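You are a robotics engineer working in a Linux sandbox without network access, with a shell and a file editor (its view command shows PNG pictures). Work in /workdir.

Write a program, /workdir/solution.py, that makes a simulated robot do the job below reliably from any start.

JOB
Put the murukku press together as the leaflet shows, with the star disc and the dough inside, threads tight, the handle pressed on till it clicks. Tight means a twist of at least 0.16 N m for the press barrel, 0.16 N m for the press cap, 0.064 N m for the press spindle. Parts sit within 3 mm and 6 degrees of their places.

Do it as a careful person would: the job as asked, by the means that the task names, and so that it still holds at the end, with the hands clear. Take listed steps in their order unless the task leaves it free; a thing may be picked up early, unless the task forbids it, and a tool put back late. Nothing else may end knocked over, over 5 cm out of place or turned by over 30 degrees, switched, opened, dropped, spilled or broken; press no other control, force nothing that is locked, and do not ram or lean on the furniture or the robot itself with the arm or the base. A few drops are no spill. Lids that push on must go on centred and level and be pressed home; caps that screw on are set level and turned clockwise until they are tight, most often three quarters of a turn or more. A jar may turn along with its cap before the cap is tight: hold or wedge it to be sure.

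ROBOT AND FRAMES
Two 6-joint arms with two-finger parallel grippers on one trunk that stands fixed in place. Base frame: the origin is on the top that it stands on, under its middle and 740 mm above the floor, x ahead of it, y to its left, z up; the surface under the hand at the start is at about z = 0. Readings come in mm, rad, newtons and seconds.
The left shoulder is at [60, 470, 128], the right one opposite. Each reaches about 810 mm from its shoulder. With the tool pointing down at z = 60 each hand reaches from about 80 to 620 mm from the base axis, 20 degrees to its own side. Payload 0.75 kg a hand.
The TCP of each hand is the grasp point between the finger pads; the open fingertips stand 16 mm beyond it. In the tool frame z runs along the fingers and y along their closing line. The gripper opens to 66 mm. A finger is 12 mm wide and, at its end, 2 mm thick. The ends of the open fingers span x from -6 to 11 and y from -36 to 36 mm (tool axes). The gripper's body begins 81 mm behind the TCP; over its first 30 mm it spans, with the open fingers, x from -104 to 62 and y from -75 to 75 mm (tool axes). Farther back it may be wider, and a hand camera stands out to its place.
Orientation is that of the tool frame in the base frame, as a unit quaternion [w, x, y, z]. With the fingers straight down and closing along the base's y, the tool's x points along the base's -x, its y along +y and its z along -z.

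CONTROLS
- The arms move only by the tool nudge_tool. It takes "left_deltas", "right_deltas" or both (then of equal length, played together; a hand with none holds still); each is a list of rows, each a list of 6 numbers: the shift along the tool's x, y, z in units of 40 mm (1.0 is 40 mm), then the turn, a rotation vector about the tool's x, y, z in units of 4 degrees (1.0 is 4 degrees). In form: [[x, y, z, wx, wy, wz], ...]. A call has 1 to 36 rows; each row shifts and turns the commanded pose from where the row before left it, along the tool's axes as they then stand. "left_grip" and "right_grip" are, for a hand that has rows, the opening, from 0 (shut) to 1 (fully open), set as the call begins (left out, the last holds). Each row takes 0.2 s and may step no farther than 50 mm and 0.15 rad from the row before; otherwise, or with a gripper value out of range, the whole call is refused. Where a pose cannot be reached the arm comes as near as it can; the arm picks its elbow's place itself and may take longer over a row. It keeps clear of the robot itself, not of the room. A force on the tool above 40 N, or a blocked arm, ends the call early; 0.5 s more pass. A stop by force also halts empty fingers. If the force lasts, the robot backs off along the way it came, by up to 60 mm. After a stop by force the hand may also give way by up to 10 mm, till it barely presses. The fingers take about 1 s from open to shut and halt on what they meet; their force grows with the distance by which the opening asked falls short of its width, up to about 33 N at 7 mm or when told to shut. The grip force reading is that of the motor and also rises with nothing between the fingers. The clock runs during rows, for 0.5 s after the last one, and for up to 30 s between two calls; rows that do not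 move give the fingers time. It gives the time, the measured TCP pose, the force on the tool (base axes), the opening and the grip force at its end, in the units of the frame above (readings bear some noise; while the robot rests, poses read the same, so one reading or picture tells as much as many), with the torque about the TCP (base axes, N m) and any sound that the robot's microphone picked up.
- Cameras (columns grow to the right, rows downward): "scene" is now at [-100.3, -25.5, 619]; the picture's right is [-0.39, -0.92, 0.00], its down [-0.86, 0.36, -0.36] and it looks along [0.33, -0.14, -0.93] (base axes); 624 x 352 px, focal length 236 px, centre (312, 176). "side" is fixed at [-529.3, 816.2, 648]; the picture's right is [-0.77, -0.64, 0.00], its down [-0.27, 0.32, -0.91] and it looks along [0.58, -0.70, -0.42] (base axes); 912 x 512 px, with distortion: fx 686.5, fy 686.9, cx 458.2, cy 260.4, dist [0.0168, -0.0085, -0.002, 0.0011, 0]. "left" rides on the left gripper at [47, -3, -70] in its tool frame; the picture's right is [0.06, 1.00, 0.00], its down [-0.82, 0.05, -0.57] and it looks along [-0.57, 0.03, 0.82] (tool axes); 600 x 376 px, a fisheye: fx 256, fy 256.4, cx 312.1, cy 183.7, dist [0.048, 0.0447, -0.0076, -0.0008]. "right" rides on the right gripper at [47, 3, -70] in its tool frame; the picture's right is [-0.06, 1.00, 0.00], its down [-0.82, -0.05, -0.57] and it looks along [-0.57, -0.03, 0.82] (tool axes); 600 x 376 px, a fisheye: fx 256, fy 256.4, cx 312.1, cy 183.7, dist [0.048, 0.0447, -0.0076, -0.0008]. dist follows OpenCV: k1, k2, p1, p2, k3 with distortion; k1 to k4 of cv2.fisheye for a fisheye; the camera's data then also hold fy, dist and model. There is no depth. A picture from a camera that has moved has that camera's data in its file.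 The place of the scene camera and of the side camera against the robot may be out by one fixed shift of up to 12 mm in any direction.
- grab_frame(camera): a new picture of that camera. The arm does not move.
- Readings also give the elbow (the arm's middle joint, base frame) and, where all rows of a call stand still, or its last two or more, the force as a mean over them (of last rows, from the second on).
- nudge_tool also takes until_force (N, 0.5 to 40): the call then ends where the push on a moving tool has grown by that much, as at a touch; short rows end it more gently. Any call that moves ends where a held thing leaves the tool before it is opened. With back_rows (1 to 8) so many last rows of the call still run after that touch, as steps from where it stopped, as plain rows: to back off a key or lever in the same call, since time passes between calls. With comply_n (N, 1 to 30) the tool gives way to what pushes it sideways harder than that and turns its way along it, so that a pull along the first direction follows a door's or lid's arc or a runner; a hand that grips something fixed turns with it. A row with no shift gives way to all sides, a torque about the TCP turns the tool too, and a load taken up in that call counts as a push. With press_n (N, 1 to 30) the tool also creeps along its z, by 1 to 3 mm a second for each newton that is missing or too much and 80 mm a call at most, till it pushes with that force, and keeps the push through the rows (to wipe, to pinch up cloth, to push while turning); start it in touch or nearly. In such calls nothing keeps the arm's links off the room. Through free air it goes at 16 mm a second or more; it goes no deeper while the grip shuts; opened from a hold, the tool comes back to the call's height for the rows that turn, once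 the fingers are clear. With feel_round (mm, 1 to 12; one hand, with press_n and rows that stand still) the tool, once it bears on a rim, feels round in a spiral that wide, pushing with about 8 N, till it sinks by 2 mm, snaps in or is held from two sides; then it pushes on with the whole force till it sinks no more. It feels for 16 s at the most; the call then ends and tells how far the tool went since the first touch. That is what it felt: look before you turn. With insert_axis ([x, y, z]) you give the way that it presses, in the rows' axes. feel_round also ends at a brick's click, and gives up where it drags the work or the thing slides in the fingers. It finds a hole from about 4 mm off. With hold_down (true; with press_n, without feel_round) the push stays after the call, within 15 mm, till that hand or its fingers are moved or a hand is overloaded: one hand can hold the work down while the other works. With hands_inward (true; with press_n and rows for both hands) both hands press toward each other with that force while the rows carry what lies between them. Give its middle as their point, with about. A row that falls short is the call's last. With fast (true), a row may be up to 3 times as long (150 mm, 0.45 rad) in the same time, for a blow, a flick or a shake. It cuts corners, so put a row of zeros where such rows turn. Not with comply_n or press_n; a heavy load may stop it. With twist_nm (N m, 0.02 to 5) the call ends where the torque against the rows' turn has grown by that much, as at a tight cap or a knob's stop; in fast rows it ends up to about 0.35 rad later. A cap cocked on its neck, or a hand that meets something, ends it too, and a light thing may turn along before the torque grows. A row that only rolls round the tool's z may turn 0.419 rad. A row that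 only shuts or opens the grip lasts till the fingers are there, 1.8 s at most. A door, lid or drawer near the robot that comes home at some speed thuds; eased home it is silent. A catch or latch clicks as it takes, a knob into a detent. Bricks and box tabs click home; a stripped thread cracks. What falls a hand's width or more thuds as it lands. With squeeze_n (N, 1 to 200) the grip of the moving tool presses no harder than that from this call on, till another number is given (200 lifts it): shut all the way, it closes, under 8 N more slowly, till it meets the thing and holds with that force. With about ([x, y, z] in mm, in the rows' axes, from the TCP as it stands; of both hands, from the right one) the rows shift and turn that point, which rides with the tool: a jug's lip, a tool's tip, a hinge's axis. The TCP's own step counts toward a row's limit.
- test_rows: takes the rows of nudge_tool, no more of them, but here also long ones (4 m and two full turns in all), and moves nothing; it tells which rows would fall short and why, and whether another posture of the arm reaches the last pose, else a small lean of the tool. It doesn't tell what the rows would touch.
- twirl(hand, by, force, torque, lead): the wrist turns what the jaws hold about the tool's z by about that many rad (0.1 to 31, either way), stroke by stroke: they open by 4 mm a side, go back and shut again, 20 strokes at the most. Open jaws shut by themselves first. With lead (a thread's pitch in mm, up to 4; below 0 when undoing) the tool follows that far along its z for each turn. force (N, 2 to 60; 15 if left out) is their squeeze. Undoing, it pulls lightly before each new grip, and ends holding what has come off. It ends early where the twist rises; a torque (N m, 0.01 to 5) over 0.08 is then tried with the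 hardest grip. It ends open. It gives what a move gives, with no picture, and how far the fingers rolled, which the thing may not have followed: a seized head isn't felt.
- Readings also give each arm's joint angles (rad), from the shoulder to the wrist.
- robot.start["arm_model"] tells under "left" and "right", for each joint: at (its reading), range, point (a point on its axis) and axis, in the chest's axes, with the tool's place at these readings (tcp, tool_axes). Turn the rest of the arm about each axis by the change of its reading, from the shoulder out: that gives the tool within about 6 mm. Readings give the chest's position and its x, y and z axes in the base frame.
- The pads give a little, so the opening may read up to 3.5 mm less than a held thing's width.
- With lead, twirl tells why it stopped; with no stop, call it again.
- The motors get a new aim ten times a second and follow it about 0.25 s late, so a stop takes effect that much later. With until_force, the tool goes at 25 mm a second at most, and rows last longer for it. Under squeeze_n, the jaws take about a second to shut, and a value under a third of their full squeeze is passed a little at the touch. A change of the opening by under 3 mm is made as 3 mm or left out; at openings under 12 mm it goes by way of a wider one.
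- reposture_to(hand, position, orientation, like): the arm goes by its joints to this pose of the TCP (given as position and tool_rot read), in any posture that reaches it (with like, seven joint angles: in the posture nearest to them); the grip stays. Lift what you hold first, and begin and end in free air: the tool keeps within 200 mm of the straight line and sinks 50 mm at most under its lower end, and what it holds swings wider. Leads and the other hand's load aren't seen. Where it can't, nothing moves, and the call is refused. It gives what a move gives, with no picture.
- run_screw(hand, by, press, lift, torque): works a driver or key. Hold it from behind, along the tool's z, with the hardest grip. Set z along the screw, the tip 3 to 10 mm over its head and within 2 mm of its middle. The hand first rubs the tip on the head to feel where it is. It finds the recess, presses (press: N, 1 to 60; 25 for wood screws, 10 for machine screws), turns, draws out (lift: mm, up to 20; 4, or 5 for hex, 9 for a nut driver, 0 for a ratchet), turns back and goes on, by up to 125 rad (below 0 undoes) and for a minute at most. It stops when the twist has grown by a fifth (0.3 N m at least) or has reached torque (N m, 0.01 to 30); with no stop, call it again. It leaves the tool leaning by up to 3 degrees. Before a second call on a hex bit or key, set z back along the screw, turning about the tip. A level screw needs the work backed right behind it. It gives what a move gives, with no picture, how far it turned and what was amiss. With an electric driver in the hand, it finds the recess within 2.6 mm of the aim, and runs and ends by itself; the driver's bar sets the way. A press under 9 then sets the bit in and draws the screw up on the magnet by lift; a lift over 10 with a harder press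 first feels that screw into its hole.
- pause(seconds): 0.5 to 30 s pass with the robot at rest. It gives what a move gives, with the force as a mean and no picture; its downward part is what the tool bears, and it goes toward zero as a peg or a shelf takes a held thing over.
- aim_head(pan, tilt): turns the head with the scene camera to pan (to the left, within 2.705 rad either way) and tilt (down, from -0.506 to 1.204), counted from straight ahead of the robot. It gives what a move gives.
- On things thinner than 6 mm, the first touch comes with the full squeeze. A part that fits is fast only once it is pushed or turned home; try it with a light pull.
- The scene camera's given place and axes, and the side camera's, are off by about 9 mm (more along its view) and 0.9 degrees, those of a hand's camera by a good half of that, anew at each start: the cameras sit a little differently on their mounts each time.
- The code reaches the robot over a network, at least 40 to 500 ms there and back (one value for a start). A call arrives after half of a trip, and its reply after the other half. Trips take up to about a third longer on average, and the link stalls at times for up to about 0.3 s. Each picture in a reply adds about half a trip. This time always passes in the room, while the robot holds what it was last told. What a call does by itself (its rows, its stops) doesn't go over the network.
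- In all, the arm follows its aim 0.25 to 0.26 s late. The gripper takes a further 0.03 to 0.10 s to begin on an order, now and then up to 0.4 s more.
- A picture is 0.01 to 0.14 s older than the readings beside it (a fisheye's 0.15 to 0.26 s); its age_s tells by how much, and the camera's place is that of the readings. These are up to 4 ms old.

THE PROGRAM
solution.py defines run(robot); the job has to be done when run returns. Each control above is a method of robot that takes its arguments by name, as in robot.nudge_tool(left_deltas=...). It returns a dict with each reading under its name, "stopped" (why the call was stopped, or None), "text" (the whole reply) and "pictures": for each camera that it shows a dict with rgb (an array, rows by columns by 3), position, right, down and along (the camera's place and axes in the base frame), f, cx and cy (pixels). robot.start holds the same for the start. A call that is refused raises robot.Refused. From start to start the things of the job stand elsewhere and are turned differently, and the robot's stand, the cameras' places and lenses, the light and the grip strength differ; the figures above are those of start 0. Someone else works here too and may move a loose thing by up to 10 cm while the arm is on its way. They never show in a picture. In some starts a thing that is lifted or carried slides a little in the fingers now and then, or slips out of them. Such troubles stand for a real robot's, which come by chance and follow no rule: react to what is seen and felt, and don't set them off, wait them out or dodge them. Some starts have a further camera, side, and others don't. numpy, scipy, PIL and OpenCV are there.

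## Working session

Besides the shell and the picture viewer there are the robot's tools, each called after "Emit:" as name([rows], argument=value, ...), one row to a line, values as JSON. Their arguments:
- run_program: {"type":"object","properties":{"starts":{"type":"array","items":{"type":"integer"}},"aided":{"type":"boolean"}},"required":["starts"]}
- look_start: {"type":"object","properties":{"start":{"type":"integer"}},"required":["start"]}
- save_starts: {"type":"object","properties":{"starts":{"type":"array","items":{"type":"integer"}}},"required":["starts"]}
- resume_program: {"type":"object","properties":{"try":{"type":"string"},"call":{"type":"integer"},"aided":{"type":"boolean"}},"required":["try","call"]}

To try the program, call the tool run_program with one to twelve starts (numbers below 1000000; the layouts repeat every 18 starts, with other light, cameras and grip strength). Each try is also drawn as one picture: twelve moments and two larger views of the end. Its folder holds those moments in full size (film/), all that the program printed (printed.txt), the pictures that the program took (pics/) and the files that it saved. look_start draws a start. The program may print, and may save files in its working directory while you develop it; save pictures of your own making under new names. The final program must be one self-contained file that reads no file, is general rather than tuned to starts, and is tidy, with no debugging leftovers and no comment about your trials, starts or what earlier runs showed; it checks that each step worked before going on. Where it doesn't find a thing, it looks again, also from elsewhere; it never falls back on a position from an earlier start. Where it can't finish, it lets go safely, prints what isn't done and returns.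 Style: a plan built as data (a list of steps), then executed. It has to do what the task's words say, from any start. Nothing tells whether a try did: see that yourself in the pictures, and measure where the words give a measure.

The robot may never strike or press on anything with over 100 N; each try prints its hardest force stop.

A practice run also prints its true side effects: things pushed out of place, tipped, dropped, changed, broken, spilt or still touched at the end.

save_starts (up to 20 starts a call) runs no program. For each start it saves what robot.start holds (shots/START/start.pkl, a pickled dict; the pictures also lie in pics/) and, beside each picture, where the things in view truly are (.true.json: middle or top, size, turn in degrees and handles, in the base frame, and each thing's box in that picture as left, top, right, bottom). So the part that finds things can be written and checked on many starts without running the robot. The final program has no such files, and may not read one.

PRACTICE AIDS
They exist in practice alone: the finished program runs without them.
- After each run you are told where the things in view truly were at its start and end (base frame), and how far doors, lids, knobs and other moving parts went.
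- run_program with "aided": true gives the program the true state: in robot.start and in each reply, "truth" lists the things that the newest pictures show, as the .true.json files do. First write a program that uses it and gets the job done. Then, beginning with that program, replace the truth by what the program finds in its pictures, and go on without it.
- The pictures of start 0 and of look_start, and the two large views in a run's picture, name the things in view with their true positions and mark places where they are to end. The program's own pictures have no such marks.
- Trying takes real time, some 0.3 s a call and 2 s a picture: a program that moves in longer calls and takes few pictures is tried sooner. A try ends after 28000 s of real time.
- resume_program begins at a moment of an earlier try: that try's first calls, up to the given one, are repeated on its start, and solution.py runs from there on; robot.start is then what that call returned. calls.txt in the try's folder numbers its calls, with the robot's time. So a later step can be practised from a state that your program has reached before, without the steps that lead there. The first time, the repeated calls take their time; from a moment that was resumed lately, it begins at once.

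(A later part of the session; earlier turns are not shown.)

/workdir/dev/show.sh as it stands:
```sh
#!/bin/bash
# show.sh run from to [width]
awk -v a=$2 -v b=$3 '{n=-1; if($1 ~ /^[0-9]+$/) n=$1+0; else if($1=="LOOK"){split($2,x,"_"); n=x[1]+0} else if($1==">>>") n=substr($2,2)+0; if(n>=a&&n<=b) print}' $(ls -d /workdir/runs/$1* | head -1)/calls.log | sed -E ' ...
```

Emit:
run_program(starts=[0,3], aided=true)

```text
start 0: the program ran to its end; ended at 1491 s after 742 calls; force stops 0; side effects: none; picture: runs/029_start0/film.png
truly, at the start (base frame, mm): press foot ring middle [119.0, -76.0, 12.0], turned -119.0 degrees; star disc middle [66.0, 207.0, 28.0], turned -91.0 degrees; roll of dough middle [239.0, 274.0, 40.0], turned -86.0 degrees; press piston middle [68.0, -217.0, 16.0], turned -105.0 degrees; press barrel middle [179.0, 141.0, 53.0], turned -104.0 degrees; press cap middle [6.0, -296.0, 13.0], turned -81.0 degrees; press spindle middle [261.0, -247.0, 63.0], turned -103.0 degrees; press handle middle [235.0, -359.0, 28.0], turned -103.0 degrees; murukku press leaflet middle [423.0, 54.0, 133.0], turned -90.0 degrees; steel saucer middle [239.0, 274.0, 6.0], turned -86.0 degrees; spindle holder middle [244.0, -320.0, 19.0], turned -103.0 degrees; fine-hole disc middle [68.0, 290.0, 28.0], turned -91.0 degrees; ribbon disc middle [65.0, 124.0, 28.0], turned -91.0 degrees; disc holder middle [66.0, 207.0, 13.0], turned -91.0 degrees
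truly, at the end (base frame, mm): press foot ring middle [118.0, -24.0, 12.0], turned -144.0 degrees; star disc middle [118.0, -24.0, 6.0], turned 155.0 degrees; roll of dough middle [118.0, -25.0, 42.0], turned -111.0 degrees; press piston middle [117.0, -24.0, 93.0], turned -107.0 degrees; press barrel middle [118.0, -24.0, 60.0], turned -37.0 degrees; press cap middle [118.0, -24.0, 115.0], turned 45.0 degrees; press spindle middle [118.0, -24.0, 160.0], turned -62.0 degrees; press handle middle [118.0, -24.0, 214.0], turned 35.0 degrees; fine-hole disc middle [68.0, 288.0, 28.0], turned -91.0 degrees; steel saucer middle [238.0, 275.0, 6.0], turned -86.0 degrees; disc holder middle [66.0, 205.0, 13.0], turned -91.0 degrees; spindle holder middle [249.0, -322.0, 19.0], turned -106.0 degrees; ribbon disc middle [64.0, 123.0, 28.0], turned -92.0 degrees; murukku press leaflet middle [423.0, 54.0, 133.0], turned -90.0 degrees
@62 lay the star disc into the ring: TEST DROP disc from [ 90. 102.  95.]
@129 set the barrel into the ring: TEST DROP barrel from [156.   3.  56.]
@266 put the dough into the barrel: TEST DROP dough from [250. 234.  83.]
@288 put the dough into the barrel: the dough slipped out of the left hand
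@351 put the piston onto the dough: TEST DROP piston from [  79. -158.  108.]
@410 set the cap onto the barrel: TEST DROP cap from [   7. -244.   85.]
@515 set the spindle into the cap: TEST DROP spindle from [ 226. -160.  104.]
@660 set the handle onto the spindle: TEST DROP handle from [ 273. -201.  161.]
@742 The press is assembled.

start 3: the program ran to its end; ended at 1555 s after 722 calls; force stops 0; side effects: none; picture: runs/029_start3/film.png
truly, at the start (base frame, mm): press foot ring middle [128.0, -50.0, 12.0], turned -119.0 degrees; star disc middle [-23.0, 195.0, 28.0], turned -93.0 degrees; roll of dough middle [250.0, 226.0, 40.0], turned -81.0 degrees; press piston middle [14.0, -170.0, 16.0], turned -53.0 degrees; press barrel middle [246.0, 67.0, 53.0], turned -115.0 degrees; press cap middle [65.0, -296.0, 13.0], turned -79.0 degrees; press spindle middle [203.0, -189.0, 63.0], turned -65.0 degrees; press handle middle [251.0, -293.0, 28.0], turned -65.0 degrees; steel saucer middle [250.0, 226.0, 6.0], turned -81.0 degrees; murukku press leaflet middle [461.0, -68.0, 133.0], turned -97.0 degrees; spindle holder middle [234.0, -257.0, 19.0], turned -65.0 degrees; ribbon disc middle [-28.0, 112.0, 28.0], turned -93.0 degrees
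truly, at the end (base frame, mm): press foot ring middle [126.0, -32.0, 12.0], turned -133.0 degrees; star disc middle [127.0, -32.0, 6.0], turned 147.0 degrees; roll of dough middle [125.0, -33.0, 42.0], turned 139.0 degrees; press piston middle [126.0, -33.0, 93.0], turned -57.0 degrees; press barrel middle [126.0, -32.0, 60.0], turned -178.0 degrees; press cap middle [126.0, -32.0, 115.0], turned 91.0 degrees; press spindle middle [126.0, -32.0, 160.0], turned 37.0 degrees; press handle middle [335.0, -128.0, 16.0], turned -105.0 degrees; spindle holder middle [235.0, -258.0, 19.0], turned -65.0 degrees; steel saucer middle [250.0, 233.0, 6.0], turned -79.0 degrees; fine-hole disc middle [-18.0, 278.0, 28.0], turned -93.0 degrees; disc holder middle [-23.0, 195.0, 13.0], turned -93.0 degrees; ribbon disc middle [-28.0, 112.0, 28.0], turned -93.0 degrees; murukku press leaflet middle [461.0, -68.0, 133.0], turned -97.0 degrees
@57 lay the star disc into the ring: TEST DROP disc from [132. 126. 159.]
@116 set the barrel into the ring: TEST DROP barrel from [217.  18.  53.]
@251 put the dough into the barrel: TEST DROP dough from [259. 163.  90.]
@330 put the piston onto the dough: TEST DROP piston from [  27. -132.   78.]
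@398 set the cap onto the barrel: TEST DROP cap from [  80. -200.  106.]
@510 set the spindle into the cap: TEST DROP spindle from [ 201. -184.   75.]
@652 set the handle onto the spindle: TEST DROP handle from [ 236. -100.  179.]
@666 set the handle onto the spindle: neither hand can get at the handle
@673 set the handle onto the spindle: neither hand can get at the handle
@680 set the handle onto the spindle: neither hand can get at the handle
@687 set the handle onto the spindle: neither hand can get at the handle
@694 set the handle onto the spindle: neither hand can get at the handle
@701 set the handle onto the spindle: neither hand can get at the handle
@708 set the handle onto the spindle: neither hand can get at the handle
@714 set the handle onto the spindle: neither hand can get at the handle
@720 set the handle onto the spindle: neither hand can get at the handle
@722 Not done: set the handle onto the spindle; press the handle on till it clicks; take the hands away
```

```bash
cd /workdir && for r in 029_start0 029_start3; do echo == $r; grep ">>>" runs/$r/calls.log | grep -v "stroke\|grip_in_press\|STEP\|star \|inspect\| bring \|tighten " | cut -c1-190; done
```

```text
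== 029_start0
>>> @28 pick_up ring est[0. 0. 0.] t0.9 y0 turned=0.00 | ring@28 [118, -78] yaw-119 z53 t1
>>> @28 fetch ring est[0. 0. 0.] t0.9 y0 turned=0.00 | ring@28 [118, -78] yaw-119 z53 t1
>>> @59 pick_up disc est[175.7 169.4  84.4] t0.2 y-61 turned=0.00 | disc@59 [66, 209] yaw-91 z84 t0 ring@59 [129, -26] yaw-119 z0 t0
>>> @59 fetch disc est[175.7 169.4  84.4] t0.2 y-61 turned=0.00 | disc@59 [66, 209] yaw-91 z84 t0 ring@59 [129, -26] yaw-119 z0 t0
>>> @70 examine disc est[-23.1  23.1  24.2] t71.8 y-51 turned=0.00 | disc@70 [118, 117] yaw-81 z-1 t18 ring@70 [129, -26] yaw-119 z0 t0
>>> @79 examine disc est[120.4  78.8   6. ] t17.4 y-52 turned=0.00 | disc@79 [118, 117] yaw-81 z-1 t18 ring@79 [129, -26] yaw-119 z0 t0
>>> @96 pick_up disc est[123.1  81.8  66. ] t18.0 y-53 turned=0.00 | disc@96 [118, 121] yaw-81 z56 t18 ring@96 [129, -26] yaw-119 z0 t0
>>> @96 fetch disc est[123.1  81.8  66. ] t18.0 y-53 turned=0.00 | disc@96 [118, 121] yaw-81 z56 t18 ring@96 [129, -26] yaw-119 z0 t0
>>> @126 pick_up barrel est[176.1  40.8  53.2] t1.1 y-61 turned=0.00 | barr@126 [178, 146] yaw-104 z54 t1 ring@126 [129, -26] yaw-119 z0 t0
>>> @126 fetch barrel est[176.1  40.8  53.2] t1.1 y-61 turned=0.00 | barr@126 [178, 146] yaw-104 z54 t1 ring@126 [129, -26] yaw-119 z0 t0
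>>> @129 set the barrel into the ring: TEST DROP barrel from [156.   3.  56.]
>>> @140 examine barrel est[ 69.4 -50.1  24.1] t90.0 y-9 turned=0.00 | barr@140 [237, 50] yaw-37 z-9 t90 ring@140 [127, -27] yaw-119 z0 t0
>>> @156 pick_up barrel est[ 71.3 -49.   79.3] t90.2 y-7 turned=0.00 | barr@156 [235, 53] yaw-36 z46 t90 ring@156 [127, -27] yaw-119 z0 t0
>>> @177 fetch barrel est[155.3 -13.7 111.9] t32.3 y174 turned=0.00 | barr@177 [199, 81] yaw169 z94 t32 ring@177 [127, -27] yaw-119 z0 t0
>>> @191 set_on barrel est[ 2.1 -0.2 10.6] t0.3 y-16 turned=0.00 | barr@191 [128, -28] yaw-18 z11 t0 ring@191 [128, -28] yaw-119 z0 t0
>>> @263 pick_up dough est[319.8  71.1  60.4] t0.6 y-102 turned=0.00 | doug@263 [238, 277] yaw-86 z60 t1 ring@263 [124, -27] yaw-126 z0 t0
>>> @263 fetch dough est[319.8  71.1  60.4] t0.6 y-102 turned=0.00 | doug@263 [238, 277] yaw-86 z60 t1 ring@263 [124, -27] yaw-126 z0 t0
>>> @266 put the dough into the barrel: TEST DROP dough from [250. 234.  83.]
>>> @274 examine dough est[315.5  99.7   5.2] t0.7 y-9 turned=0.00 | doug@274 [230, 287] yaw-64 z5 t0 ring@274 [124, -27] yaw-126 z0 t0
>>> @288 put the dough into the barrel: the dough slipped out of the left hand
>>> @296 examine dough est[314.7 101.2   5.1] t0.3 y-15 turned=0.00 | doug@296 [228, 287] yaw-68 z5 t0 ring@296 [124, -27] yaw-126 z0 t0
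>>> @311 pick_up dough est[315.1 103.4  63.6] t0.3 y-91 turned=0.00 | doug@311 [227, 289] yaw-69 z63 t0 ring@311 [124, -27] yaw-126 z0 t0
>>> @311 fetch dough est[315.1 103.4  63.6] t0.3 y-91 turned=0.00 | doug@311 [227, 289] yaw-69 z63 t0 ring@311 [124, -27] yaw-126 z0 t0
>>> @348 pick_up piston est[-189.7  -71.6   57.1] t0.4 y-53 turned=0.00 | pist@348 [70, -220] yaw-105 z58 t1 ring@348 [124, -27] yaw-126 z0 t0
>>> @348 fetch piston est[-189.7  -71.6   57.1] t0.4 y-53 turned=0.00 | pist@348 [70, -220] yaw-105 z58 t1 ring@348 [124, -27] yaw-126 z0 t0
>>> @351 put the piston onto the dough: TEST DROP piston from [  79. -158.  108.]
>>> @359 examine piston est[-156.2  -48.4   -0.9] t0.0 y-57 turned=0.00 | pist@359 [71, -181] yaw-108 z0 t0 ring@359 [124, -27] yaw-126 z0 t0
>>> @373 pick_up piston est[-157.2  -50.2   57.4] t0.5 y-57 turned=0.00 | pist@373 [72, -181] yaw-109 z55 t1 ring@373 [124, -27] yaw-126 z0 t0
>>> @373 fetch piston est[-157.2  -50.2   57.4] t0.5 y-57 turned=0.00 | pist@373 [72, -181] yaw-109 z55 t1 ring@373 [124, -27] yaw-126 z0 t0
>>> @407 pick_up cap est[-288.4  -75.6   57.5] t0.4 y-51 turned=0.00 | cap@407 [5, -299] yaw-81 z58 t1 ring@407 [124, -27] yaw-126 z0 t0
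>>> @407 fetch cap est[-288.4  -75.6   57.5] t0.4 y-51 turned=0.00 | cap@407 [5, -299] yaw-81 z58 t1 ring@407 [124, -27] yaw-126 z0 t0
>>> @410 set the cap onto the barrel: TEST DROP cap from [   7. -244.   85.]
>>> @421 examine cap est[-252.9  -30.3   -0.8] t0.0 y-27 turned=0.00 | cap@421 [-1, -247] yaw-53 z0 t0 ring@421 [124, -27] yaw-126 z0 t0
>>> @436 pick_up cap est[-256.2  -32.7   57. ] t0.7 y-27 turned=0.00 | cap@436 [-1, -251] yaw-53 z57 t1 ring@436 [124, -27] yaw-126 z0 t0
>>> @436 fetch cap est[-256.2  -32.7   57. ] t0.7 y-27 turned=0.00 | cap@436 [-1, -251] yaw-53 z57 t1 ring@436 [124, -27] yaw-126 z0 t0
>>> @447 set_on cap est[  1.6   0.3 106.1] t0.2 y81 turned=0.00 | cap@447 [124, -27] yaw56 z106 t0 ring@447 [124, -27] yaw-126 z0 t0
>>> @512 pick_up spindle est[ -51.  -258.7   68.1] t1.0 y-146 turned=0.00 | spin@512 [259, -246] yaw-102 z70 t0 ring@512 [120, -24] yaw-136 z0 t0
>>> @512 fetch spindle est[ -51.  -258.7   68.1] t1.0 y-146 turned=0.00 | spin@512 [259, -246] yaw-102 z70 t0 ring@512 [120, -24] yaw-136 z0 t0
>>> @515 set the spindle into the cap: TEST DROP spindle from [ 226. -160.  104.]
>>> @529 examine spindle est[ -40.9 -180.2    3.1] t85.0 y-8 turned=0.00 | spin@529 [254, -154] yaw-55 z-8 t84 ring@529 [120, -24] yaw-136 z0 t0
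>>> @544 pick_up spindle est[ -41.2 -179.    60. ] t85.3 y-8 turned=0.00 | spin@544 [253, -154] yaw-56 z49 t85 ring@544 [120, -24] yaw-136 z0 t0
>>> @544 fetch spindle est[ -41.2 -179.    60. ] t85.3 y-8 turned=0.00 | spin@544 [253, -154] yaw-56 z49 t85 ring@544 [120, -24] yaw-136 z0 t0
>>> @563 set_on spindle est[  0.  -0. 121.] t0.1 y0 turned=0.00 | spin@563 [120, -25] yaw-58 z121 t0 ring@563 [120, -25] yaw-137 z0 t0
>>> @657 pick_up handle est[-103.3 -340.6   71.8] t0.1 y41 turned=0.00 | hand@657 [234, -359] yaw-103 z73 t0 ring@657 [118, -24] yaw-144 z0 t0
>>> @657 fetch handle est[-103.3 -340.6   71.8] t0.1 y41 turned=0.00 | hand@657 [234, -359] yaw-103 z73 t0 ring@657 [118, -24] yaw-144 z0 t0
>>> @660 set the handle onto the spindle: TEST DROP handle from [ 273. -201.  161.]
>>> @674 examine handle est[  36.5 -257.9   -0.3] t7.2 y44 turned=0.00 | hand@674 [296, -210] yaw-100 z0 t0 ring@674 [118, -24] yaw-144 z0 t0
>>> @689 pick_up handle est[  34.3 -257.2   55.6] t4.2 y49 turned=0.00 | hand@689 [295, -211] yaw-95 z55 t1 ring@689 [118, -24] yaw-144 z0 t0
>>> @689 fetch handle est[  34.3 -257.2   55.6] t4.2 y49 turned=0.00 | hand@689 [295, -211] yaw-95 z55 t1 ring@689 [118, -24] yaw-144 z0 t0
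>>> @704 set_on handle est[ -1.1   1.1 201.1] t0.5 y180 turned=0.00 | hand@704 [117, -24] yaw36 z201 t4 ring@704 [118, -24] yaw-144 z0 t0
>>> @742 The press is assembled.
>>> @742 END t=1491.4 cpu=175
== 029_start3
>>> @27 pick_up ring est[0. 0. 0.] t0.7 y0 turned=0.00 | ring@27 [128, -51] yaw-119 z53 t1
>>> @27 fetch ring est[0. 0. 0.] t0.7 y0 turned=0.00 | ring@27 [128, -51] yaw-119 z53 t1
>>> @54 pick_up disc est[125.  241.2  81.5] t0.5 y-60 turned=0.00 | disc@54 [-22, 197] yaw-93 z82 t0 ring@54 [128, -30] yaw-119 z0 t0
>>> @54 fetch disc est[125.  241.2  81.5] t0.5 y-60 turned=0.00 | disc@54 [-22, 197] yaw-93 z82 t0 ring@54 [128, -30] yaw-119 z0 t0
>>> @65 examine disc est[142.3  53.5  -0.2] t0.0 y-22 turned=0.00 | disc@65 [151, 121] yaw-178 z0 t180 ring@65 [128, -30] yaw-119 z0 t0
>>> @81 pick_up disc est[141.8  53.8  57.3] t0.7 y-22 turned=0.00 | disc@81 [149, 120] yaw-178 z58 t180 ring@81 [128, -30] yaw-119 z0 t0
>>> @81 fetch disc est[141.8  53.8  57.3] t0.7 y-22 turned=0.00 | disc@81 [149, 120] yaw-178 z58 t180 ring@81 [128, -30] yaw-119 z0 t0
>>> @113 pick_up barrel est[145.  -54.   53.5] t0.9 y-60 turned=0.00 | barr@92 [246, 67] yaw-115 z0 t0 ring@92 [128, -30] yaw-119 z0 t0
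>>> @113 fetch barrel est[145.  -54.   53.5] t0.9 y-60 turned=0.00 | barr@92 [246, 67] yaw-115 z0 t0 ring@92 [128, -30] yaw-119 z0 t0
>>> @116 set the barrel into the ring: TEST DROP barrel from [217.  18.  53.]
>>> @124 examine barrel est[138.5 -38.5  20.3] t89.3 y19 turned=0.00 | barr@92 [246, 67] yaw-115 z0 t0 ring@92 [128, -30] yaw-119 z0 t0
>>> @142 pick_up barrel est[138.9 -36.4  75. ] t88.4 y22 turned=0.00 | barr@92 [246, 67] yaw-115 z0 t0 ring@92 [128, -30] yaw-119 z0 t0
>>> @163 fetch barrel est[ 69.6 -82.2 158.3] t35.3 y-168 turned=0.00 | barr@92 [246, 67] yaw-115 z0 t0 ring@92 [128, -30] yaw-119 z0 t0
>>> @178 set_on barrel est[ 2.7 -0.4  9.6] t0.2 y-16 turned=0.00 | barr@178 [128, -31] yaw-170 z11 t0 ring@178 [128, -31] yaw-119 z0 t0
>>> @248 pick_up dough est[290.6  40.3  62.1] t0.6 y-102 turned=0.00 | doug@248 [249, 236] yaw-75 z62 t0 ring@248 [127, -28] yaw-123 z0 t0
>>> @248 fetch dough est[290.6  40.3  62.1] t0.6 y-102 turned=0.00 | doug@248 [249, 236] yaw-75 z62 t0 ring@248 [127, -28] yaw-123 z0 t0
>>> @251 put the dough into the barrel: TEST DROP dough from [259. 163.  90.]
>>> @259 examine dough est[330.1  51.1  25.1] t85.8 y-151 turned=0.00 | doug@259 [265, 241] yaw-4 z3 t90 ring@259 [127, -28] yaw-123 z0 t0
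>>> @274 pick_up dough est[333.2  51.3  80.4] t87.2 y-152 turned=0.00 | doug@274 [264, 241] yaw-4 z58 t90 ring@274 [127, -28] yaw-123 z0 t0
>>> @291 fetch dough est[  4.7 -53.4 129.4] t50.8 y-48 turned=0.00 | doug@291 [182, -78] yaw83 z111 t130 ring@291 [127, -28] yaw-123 z0 t0
>>> @327 pick_up piston est[-181.8   13.8   53.8] t0.2 y-55 turned=0.00 | pist@306 [14, -170] yaw-53 z0 t0 ring@306 [127, -28] yaw-123 z0 t0
>>> @327 fetch piston est[-181.8   13.8   53.8] t0.2 y-55 turned=0.00 | pist@306 [14, -170] yaw-53 z0 t0 ring@306 [127, -28] yaw-123 z0 t0
>>> @330 put the piston onto the dough: TEST DROP piston from [  27. -132.   78.]
>>> @341 examine piston est[-162.4   28.7   -0.4] t0.0 y-59 turned=0.00 | pist@306 [14, -170] yaw-53 z0 t0 ring@306 [127, -28] yaw-123 z0 t0
>>> @358 pick_up piston est[-163.2   28.6   57.5] t0.3 y-59 turned=0.00 | pist@306 [14, -170] yaw-53 z0 t0 ring@306 [127, -28] yaw-123 z0 t0
>>> @358 fetch piston est[-163.2   28.6   57.5] t0.3 y-59 turned=0.00 | pist@306 [14, -170] yaw-53 z0 t0 ring@306 [127, -28] yaw-123 z0 t0
>>> @395 pick_up cap est[-258.9  -97.    57.2] t0.7 y-57 turned=0.00 | cap@395 [65, -299] yaw-79 z57 t1 ring@395 [126, -29] yaw-123 z0 t0
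>>> @395 fetch cap est[-258.9  -97.    57.2] t0.7 y-57 turned=0.00 | cap@395 [65, -299] yaw-79 z57 t1 ring@395 [126, -29] yaw-123 z0 t0
>>> @398 set the cap onto the barrel: TEST DROP cap from [  80. -200.  106.]
>>> @409 examine cap est[-206.9  -76.3   -0.4] t0.0 y2 turned=0.00 | cap@409 [77, -244] yaw-26 z0 t0 ring@409 [126, -29] yaw-123 z0 t0
>>> @428 pick_up cap est[-208.9  -76.9   58.2] t0.9 y2 turned=0.00 | cap@428 [76, -245] yaw-26 z58 t1 ring@428 [126, -29] yaw-123 z0 t0
>>> @428 fetch cap est[-208.9  -76.9   58.2] t0.9 y2 turned=0.00 | cap@428 [76, -245] yaw-26 z58 t1 ring@428 [126, -29] yaw-123 z0 t0
>>> @442 set_on cap est[  0.6  -0.3 105. ] t0.3 y124 turned=0.00 | cap@442 [126, -30] yaw96 z106 t0 ring@442 [126, -30] yaw-123 z0 t0
>>> @507 pick_up spindle est[ -65.9 -163.1   68.4] t0.8 y-113 turned=0.00 | spin@507 [203, -190] yaw-65 z69 t1 ring@507 [125, -30] yaw-130 z0 t0
>>> @507 fetch spindle est[ -65.9 -163.1   68.4] t0.8 y-113 turned=0.00 | spin@507 [203, -190] yaw-65 z69 t1 ring@507 [125, -30] yaw-130 z0 t0
>>> @510 set the spindle into the cap: TEST DROP spindle from [ 201. -184.   75.]
>>> @524 examine spindle est[ -37.2 -122.    19.8] t97.2 y180 turned=0.00 | spin@524 [160, -178] yaw145 z-6 t99 ring@524 [125, -30] yaw-130 z0 t0
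>>> @539 pick_up spindle est[ -39.9 -128.4   83.3] t98.8 y175 turned=0.00 | spin@539 [161, -182] yaw141 z53 t99 ring@539 [125, -30] yaw-130 z0 t0
>>> @539 fetch spindle est[ -39.9 -128.4   83.3] t98.8 y175 turned=0.00 | spin@539 [161, -182] yaw141 z53 t99 ring@539 [125, -30] yaw-130 z0 t0
>>> @556 set_on spindle est[  0.   0. 121.] t0.1 y131 turned=0.00 | spin@556 [125, -30] yaw40 z121 t0 ring@556 [125, -30] yaw-130 z0 t0
>>> @649 pick_up handle est[-106.9 -270.3   69.5] t0.2 y-112 turned=0.00 | hand@649 [251, -295] yaw-65 z69 t0 ring@649 [126, -32] yaw-133 z0 t0
>>> @649 fetch handle est[-106.9 -270.3   69.5] t0.2 y-112 turned=0.00 | hand@649 [251, -295] yaw-65 z69 t0 ring@649 [126, -32] yaw-133 z0 t0
>>> @652 set the handle onto the spindle: TEST DROP handle from [ 236. -100.  179.]
>>> @666 examine handle est[  74.5 -218.4   -8.6] t10.4 y25 turned=0.00 | hand@666 [335, -128] yaw-105 z-1 t171 ring@666 [126, -32] yaw-133 z0 t0
>>> @666 set the handle onto the spindle: neither hand can get at the handle
>>> @672 examine handle est[  71.3 -221.6  -10.8] t4.9 y29 turned=0.00 | hand@672 [335, -128] yaw-105 z-1 t171 ring@672 [126, -32] yaw-133 z0 t0
>>> @673 set the handle onto the spindle: neither hand can get at the handle
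>>> @679 examine handle est[  71.4 -222.4  -11.6] t6.2 y29 turned=0.00 | hand@679 [335, -128] yaw-105 z-1 t171 ring@679 [126, -32] yaw-133 z0 t0
>>> @680 set the handle onto the spindle: neither hand can get at the handle
>>> @686 examine handle est[  69.6 -223.    -7.2] t12.1 y31 turned=0.00 | hand@686 [335, -128] yaw-105 z-1 t171 ring@686 [126, -32] yaw-133 z0 t0
>>> @687 set the handle onto the spindle: neither hand can get at the handle
>>> @693 examine handle est[  69.  -221.8   -7.7] t12.3 y27 turned=0.00 | hand@693 [335, -128] yaw-105 z-1 t171 ring@693 [126, -32] yaw-133 z0 t0
>>> @694 set the handle onto the spindle: neither hand can get at the handle
>>> @700 examine handle est[  69.8 -224.7   -5.5] t19.0 y28 turned=0.00 | hand@700 [335, -128] yaw-105 z-1 t171 ring@700 [126, -32] yaw-133 z0 t0
>>> @701 set the handle onto the spindle: neither hand can get at the handle
>>> @707 examine handle est[  70.1 -221.9  -10.5] t6.9 y29 turned=0.00 | hand@707 [335, -128] yaw-105 z-1 t171 ring@707 [126, -32] yaw-133 z0 t0
>>> @708 set the handle onto the spindle: neither hand can get at the handle
>>> @714 examine handle est[  72.9 -222.   -11.2] t5.4 y26 turned=0.00 | hand@714 [335, -128] yaw-105 z-1 t171 ring@714 [126, -32] yaw-133 z0 t0
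>>> @714 set the handle onto the spindle: neither hand can get at the handle
>>> @720 examine handle est[  73.7 -220.    -8.7] t8.2 y25 turned=0.00 | hand@720 [335, -128] yaw-105 z-1 t171 ring@720 [126, -32] yaw-133 z0 t0
>>> @720 set the handle onto the spindle: neither hand can get at the handle
>>> @722 Not done: set the handle onto the spindle; press the handle on till it clicks; take the hands away
>>> @722 END t=1554.4 cpu=183
```

View /workdir/runs/029_start3/film.png

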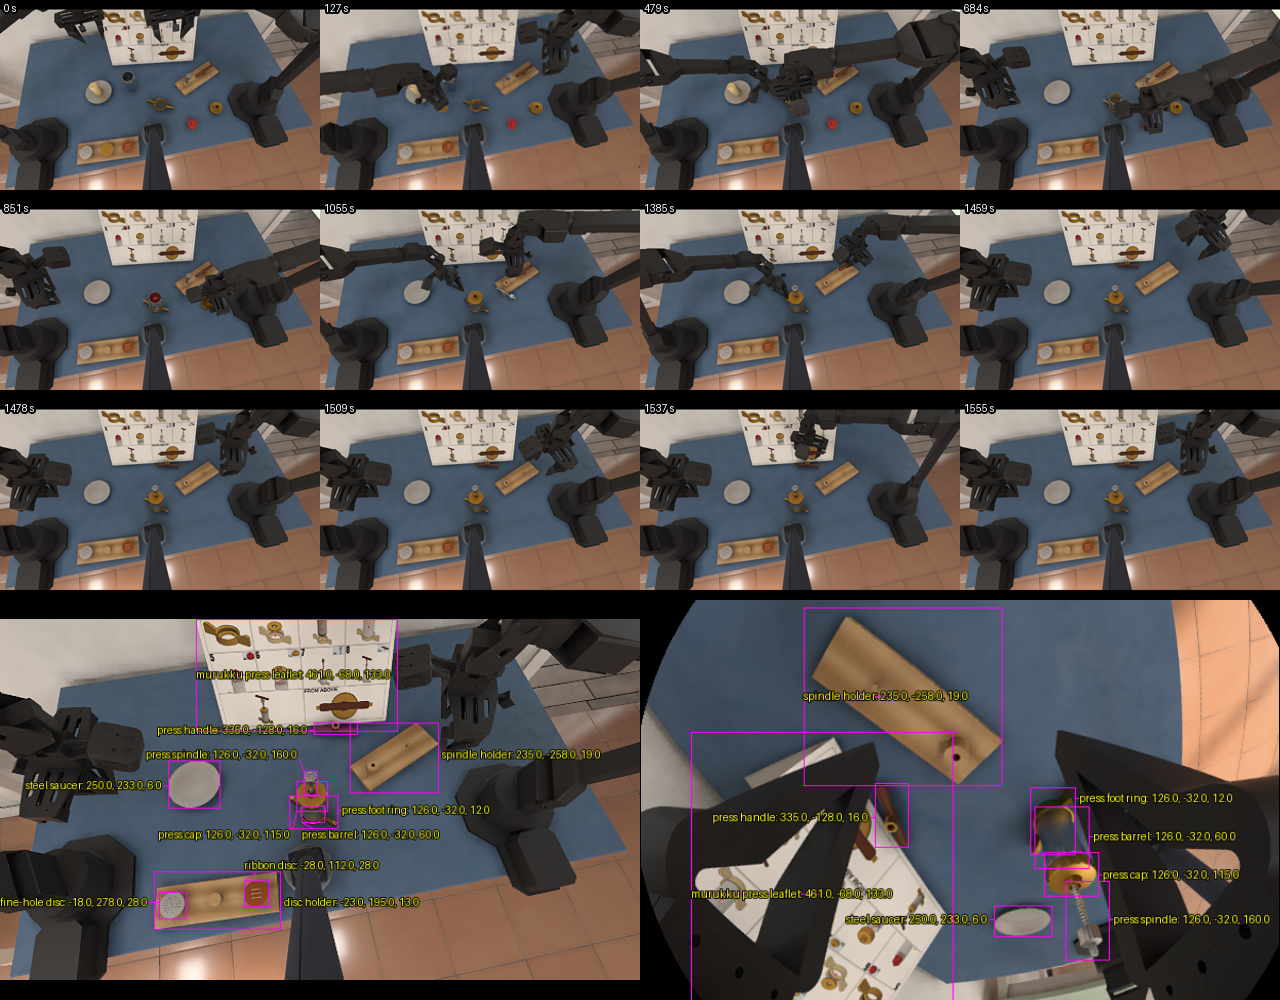

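```bash
cd /workdir && ls -l --time-style=full-iso runs/029_start0/looks | sed -n '2p;$p' | cut -c30-; ls -l --time-style=full-iso runs/029_start3/looks | sed -n '2p;$p'| cut -c30-; dev/show.sh 029_start0 156 191 170; dev/show.sh 029_start0 545 564 170
```

```text
689 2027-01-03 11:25:02.168473098 +0000 000_scene.jpg
376 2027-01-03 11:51:27.140222707 +0000 738_right.pkl
202 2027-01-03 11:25:02.640966749 +0000 000_scene.jpg
549 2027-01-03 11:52:14.516224438 +0000 721_scene.pkl
  L156_left d=0.3/0.1 barr:0.83[2.3,3.2,-0.4] pist:0.96[0.5,-0.6,-1.0] cap:0.78[-0.6,-1.6,-0.6]
>>> @156 pick_up barrel est[ 71.3 -49.   79.3] t90.2 y-7 turned=0.00 | barr@156 [235, 53] yaw-36 z46 t90 ring@156 [127, -27] yaw-119 z0 t0
157 {right: 1, right_grip: 1.0, sq: 200} t=282.9 p=[154.4,-273.1,232.5] f=[0.5,0.8,0.8] w=66.0 g=0.0 
158 {right: 2} t=283.9 p=[154.4,-273.1,232.5] f=[1.3,1.2,0.2] w=66.0 g=0.1 
159 {left: 36} t=297.5 p=[193.3,94.8,113.8] f=[2.9,-2.8,-2.6] w=47.4 g=33.1 
160 {left: 10} t=300.1 p=[197.4,97.5,119.8] f=[1.1,-1.7,-2.7] w=47.4 g=33.2 
  L161_left d=0.5/0.3 barr:0.91[0.5,2.1,0.8]
162 {right: 21} t=305.6 p=[171.3,45.7,232.4] f=[0.3,-0.2,-0.6] w=66.0 g=0.1 
  L163_right d=0.7/0.3 barr:0.87[-0.1,1.2,0.3]
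164 {right: 7} t=308.1 p=[182.1,53.7,214.1] f=[-0.1,-0.2,-0.6] w=66.0 g=0.0 
  L165_right d=0.5/0.0 barr:0.78[-0.1,1.1,0.3]
166 {right: 9} t=311.0 p=[187.3,63.9,196.5] f=[0.5,0.6,0.1] w=66.0 g=0.1 
167 {right: 5} t=312.6 p=[186.5,62.0,195.1] f=[0.0,0.8,-0.1] w=66.0 g=0.0 
168 {right: 5} t=314.3 p=[187.0,62.5,195.6] f=[-1.2,-0.2,-0.1] w=66.0 g=0.0 
  L169_right d=0.3/0.1 barr:0.70[0.3,1.1,0.2]
170 {right: 1, right_grip: 0.0, sq: 200} t=316.4 p=[187.1,63.8,195.9] f=[0.0,1.4,1.8] w=48.7 g=32.8 
171 {right: 2} t=317.5 p=[187.1,63.8,195.9] f=[-0.2,2.1,1.3] w=48.7 g=33.6 
172 {left: 1, left_grip: 0.93, sq: 200} t=318.5 p=[196.5,97.8,120.4] f=[0.2,-0.2,-1.9] w=61.4 g=0.1 
173 {left: 2} t=319.5 p=[196.5,97.8,120.4] f=[0.1,-0.8,-1.1] w=61.4 g=0.0 
174 {left: 16} t=323.4 p=[228.7,139.7,153.7] f=[0.8,-0.4,-0.4] w=61.4 g=0.1 
175 {left: 36} t=331.4 p=[160.5,269.1,230.8] f=[1.5,-1.8,0.2] w=61.4 g=0.2 
176 {left: 2} t=332.4 p=[160.4,269.4,230.8] f=[0.8,0.6,-0.7] w=61.4 g=0.0 
  L177_right d=0.3/0.0 barr:0.63[0.9,0.3,0.7]
>>> @177 fetch barrel est[155.3 -13.7 111.9] t32.3 y174 turned=0.00 | barr@177 [199, 81] yaw169 z94 t32 ring@177 [127, -27] yaw-119 z0 t0
  L178_scene d=0.2/0.0 cap:0.81[-0.9,-1.6,-0.6] hand:0.97[0.5,-0.1,-0.3] pist:0.86[0.2,-0.6,-1.0] ring:0.90[1.6,2.0,0.5] doug:0.90[0.6,2.2,-0.1]
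179 {right: 36} t=342.2 p=[118.5,-44.7,130.2] f=[0.7,3.7,1.1] w=48.7 g=32.9 
180 {right: 7} t=344.2 p=[116.8,-48.8,129.6] f=[0.0,-0.4,-0.3] w=48.7 g=32.9 
  L181_right d=0.3/0.6 barr:0.65[0.1,1.5,0.8] cap:0.84[-1.3,-1.7,-0.6] pist:0.93[-0.1,-0.7,-1.0] ring:0.93[0.3,0.3,0.5]
182 {right: 8} t=347.2 p=[129.7,-28.9,126.8] f=[-0.5,-0.9,0.1] w=48.7 g=32.9 
183 {right: 5} t=348.8 p=[128.8,-29.7,123.9] f=[-0.1,-0.3,0.4] w=48.7 g=32.8 
184 {right: 5} t=350.4 p=[127.9,-28.8,123.8] f=[-0.1,-0.9,0.1] w=48.7 g=33.0 
  L185_right d=0.3/0.1 barr:0.76[0.8,1.6,0.8] cap:0.87[-1.4,-1.7,-0.6] pist:1.00[-0.2,-0.7,-1.0] ring:0.95[0.0,0.2,0.5]
186 {right: 7} t=353.1 p=[128.0,-28.6,115.4] f=[-0.2,-0.9,-0.4] w=48.7 g=32.8 
  L187_right d=0.2/0.1 barr:0.81[0.1,1.9,0.2] cap:0.86[-1.4,-1.6,-0.7] pist:0.94[-0.2,-0.7,-1.0] ring:0.96[-0.1,0.1,0.5]
>>> @187 bring barrel est[ 0.9  0.3 18.2] t0.2 y-16 turned=0.00 | barr@187 [127, -28] yaw-18 z18 t1 ring@187 [127, -27] yaw-119 z0 t0
188 {right: 4} t=355.1 p=[128.7,-28.6,108.4] f=[0.0,0.4,-0.2] w=48.7 g=32.4 
189 {right: 5} t=356.7 p=[128.8,-28.4,108.2] f=[-1.2,-0.2,9.1] w=48.7 g=33.0 
190 {right: 5} t=358.4 p=[128.7,-28.3,108.2] f=[-0.6,-0.1,6.4] w=48.7 g=32.7 
  L191_right d=0.3/0.0 barr:0.42[-0.1,2.1,-0.4] cap:0.86[-1.4,-1.6,-0.7] pist:0.97[-0.2,-0.7,-1.0] ring:0.93[-1.0,0.5,0.5]
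>>> @191 STEP tighten the barrel t=358.4 cpu=67
>>> @191 set_on barrel est[ 2.1 -0.2 10.6] t0.3 y-16 turned=0.00 | barr@191 [128, -28] yaw-18 z11 t0 ring@191 [128, -28] yaw-119 z0 t0
  L545_scene d=0.1/0.0 cap:0.66[-0.9,0.8,0.6] hand:0.92[-1.2,0.8,-0.4] spin:0.84[0.4,0.8,0.1] ring:1.00[-0.9,0.6,0.5]
546 {right: 32} t=1068.6 p=[108.3,-26.8,232.3] f=[-0.1,0.2,-0.2] w=20.4 g=33.0 
  L547_right d=0.7/0.5 cap:0.76[-2.2,-0.1,0.5] spin:0.60[-0.5,0.4,0.1] ring:0.76[-2.2,-0.2,0.5]
548 {right: 6} t=1071.2 p=[111.6,-28.5,222.4] f=[0.4,0.0,-1.5] w=20.4 g=33.0 
549 {right: 5} t=1072.8 p=[110.4,-27.8,221.7] f=[0.0,0.5,-1.1] w=20.4 g=33.3 
  L550_right d=0.4/0.2 cap:0.73[-2.6,-0.3,0.5] spin:0.65[-1.3,0.4,-0.8] ring:0.80[-2.5,-0.4,0.5]
551 {right: 7} t=1075.4 p=[107.8,-27.1,213.7] f=[0.5,1.7,0.2] w=20.4 g=32.1 
  L552_right d=0.4/0.1 cap:0.74[-2.6,-0.5,0.5] spin:0.67[-1.5,0.2,-0.6] ring:0.83[-2.4,-0.5,0.5]
553 {right: 5} t=1077.5 p=[107.7,-27.1,214.0] f=[-0.4,1.7,-0.4] w=20.4 g=33.5 
554 {right: 5} t=1079.2 p=[109.1,-28.5,211.9] f=[-0.6,0.3,-1.7] w=20.4 g=32.9 
555 {right: 5} t=1080.8 p=[108.6,-28.0,213.4] f=[-1.0,1.0,-1.1] w=20.4 g=33.2 
>>> @555 bring spindle est[ -0.5   0.1 131. ] t0.1 y1 turned=0.00 | spin@555 [118, -25] yaw-56 z132 t1 ring@555 [120, -24] yaw-136 z0 t0
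556 {right: 5} t=1082.4 p=[108.5,-28.9,204.7] f=[0.1,0.7,0.5] w=20.4 g=33.1 
557 {right: 5} t=1084.1 p=[111.0,-30.0,202.8] f=[0.6,2.5,11.1] w=20.4 g=32.7 
558 {right: 5} t=1085.7 p=[112.1,-30.5,203.0] f=[-0.3,1.4,7.1] w=20.4 g=32.6 
  L559_right d=0.6/0.3 cap:0.63[-2.4,0.4,-0.6] spin:0.69[-0.7,0.5,-0.2] ring:0.56[-1.2,-1.6,-0.5]
560 {right: 5} t=1087.9 p=[111.9,-30.3,203.0] f=[-0.3,0.2,-1.9] w=20.4 g=32.7 
561 {right: 1, right_grip: 0.45, sq: 200} t=1088.9 p=[112.2,-30.3,204.5] f=[0.0,-1.0,-0.7] w=29.4 g=0.0 
562 {right: 2} t=1090.0 p=[112.2,-30.3,204.5] f=[0.1,0.6,-1.2] w=29.4 g=0.1 
563 {right: 14} t=1093.4 p=[77.4,-64.2,209.3] f=[0.2,0.5,-1.1] w=29.4 g=0.0 
>>> @563 STEP tighten the spindle t=1093.4 cpu=150
>>> @563 set_on spindle est[  0.  -0. 121.] t0.1 y0 turned=0.00 | spin@563 [120, -25] yaw-58 z121 t0 ring@563 [120, -25] yaw-137 z0 t0
564 {left: 1, left_grip: 0.0, sq: 10} t=1094.3 p=[210.4,334.1,231.9] f=[0.1,0.4,0.5] w=0.0 g=25.7 
```

```bash
cd /workdir && ls && wc -l src/*.py && cat build.py && ls runs | tail -5
```

```text
__pycache__
build.py
dev
mont.py
pics
runs
sheet.py
shots
solution.py
src
src_v1
src_v2
src_v3
src_v4
start0
v
   181 src/10_head.py
   163 src/20_picture.py
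   270 src/30_shapes.py
   225 src/40_belief.py
   416 src/50_world.py
   279 src/60_arm.py
   871 src/70_job.py
  2405 total
#!/usr/bin/env python3
"""build.py [dev-file ...]: concatenate src/*.py (and development add-ons) into solution.py"""
import sys,glob
parts=[open(f).read().strip('\n') for f in sorted(glob.glob('src/*.py'))+sys.argv[1:]]
open('solution.py','w').write('\n\n\n'.join(parts)+'\n')
028_start15
028_start16
028_start17
029_start0
029_start3
```

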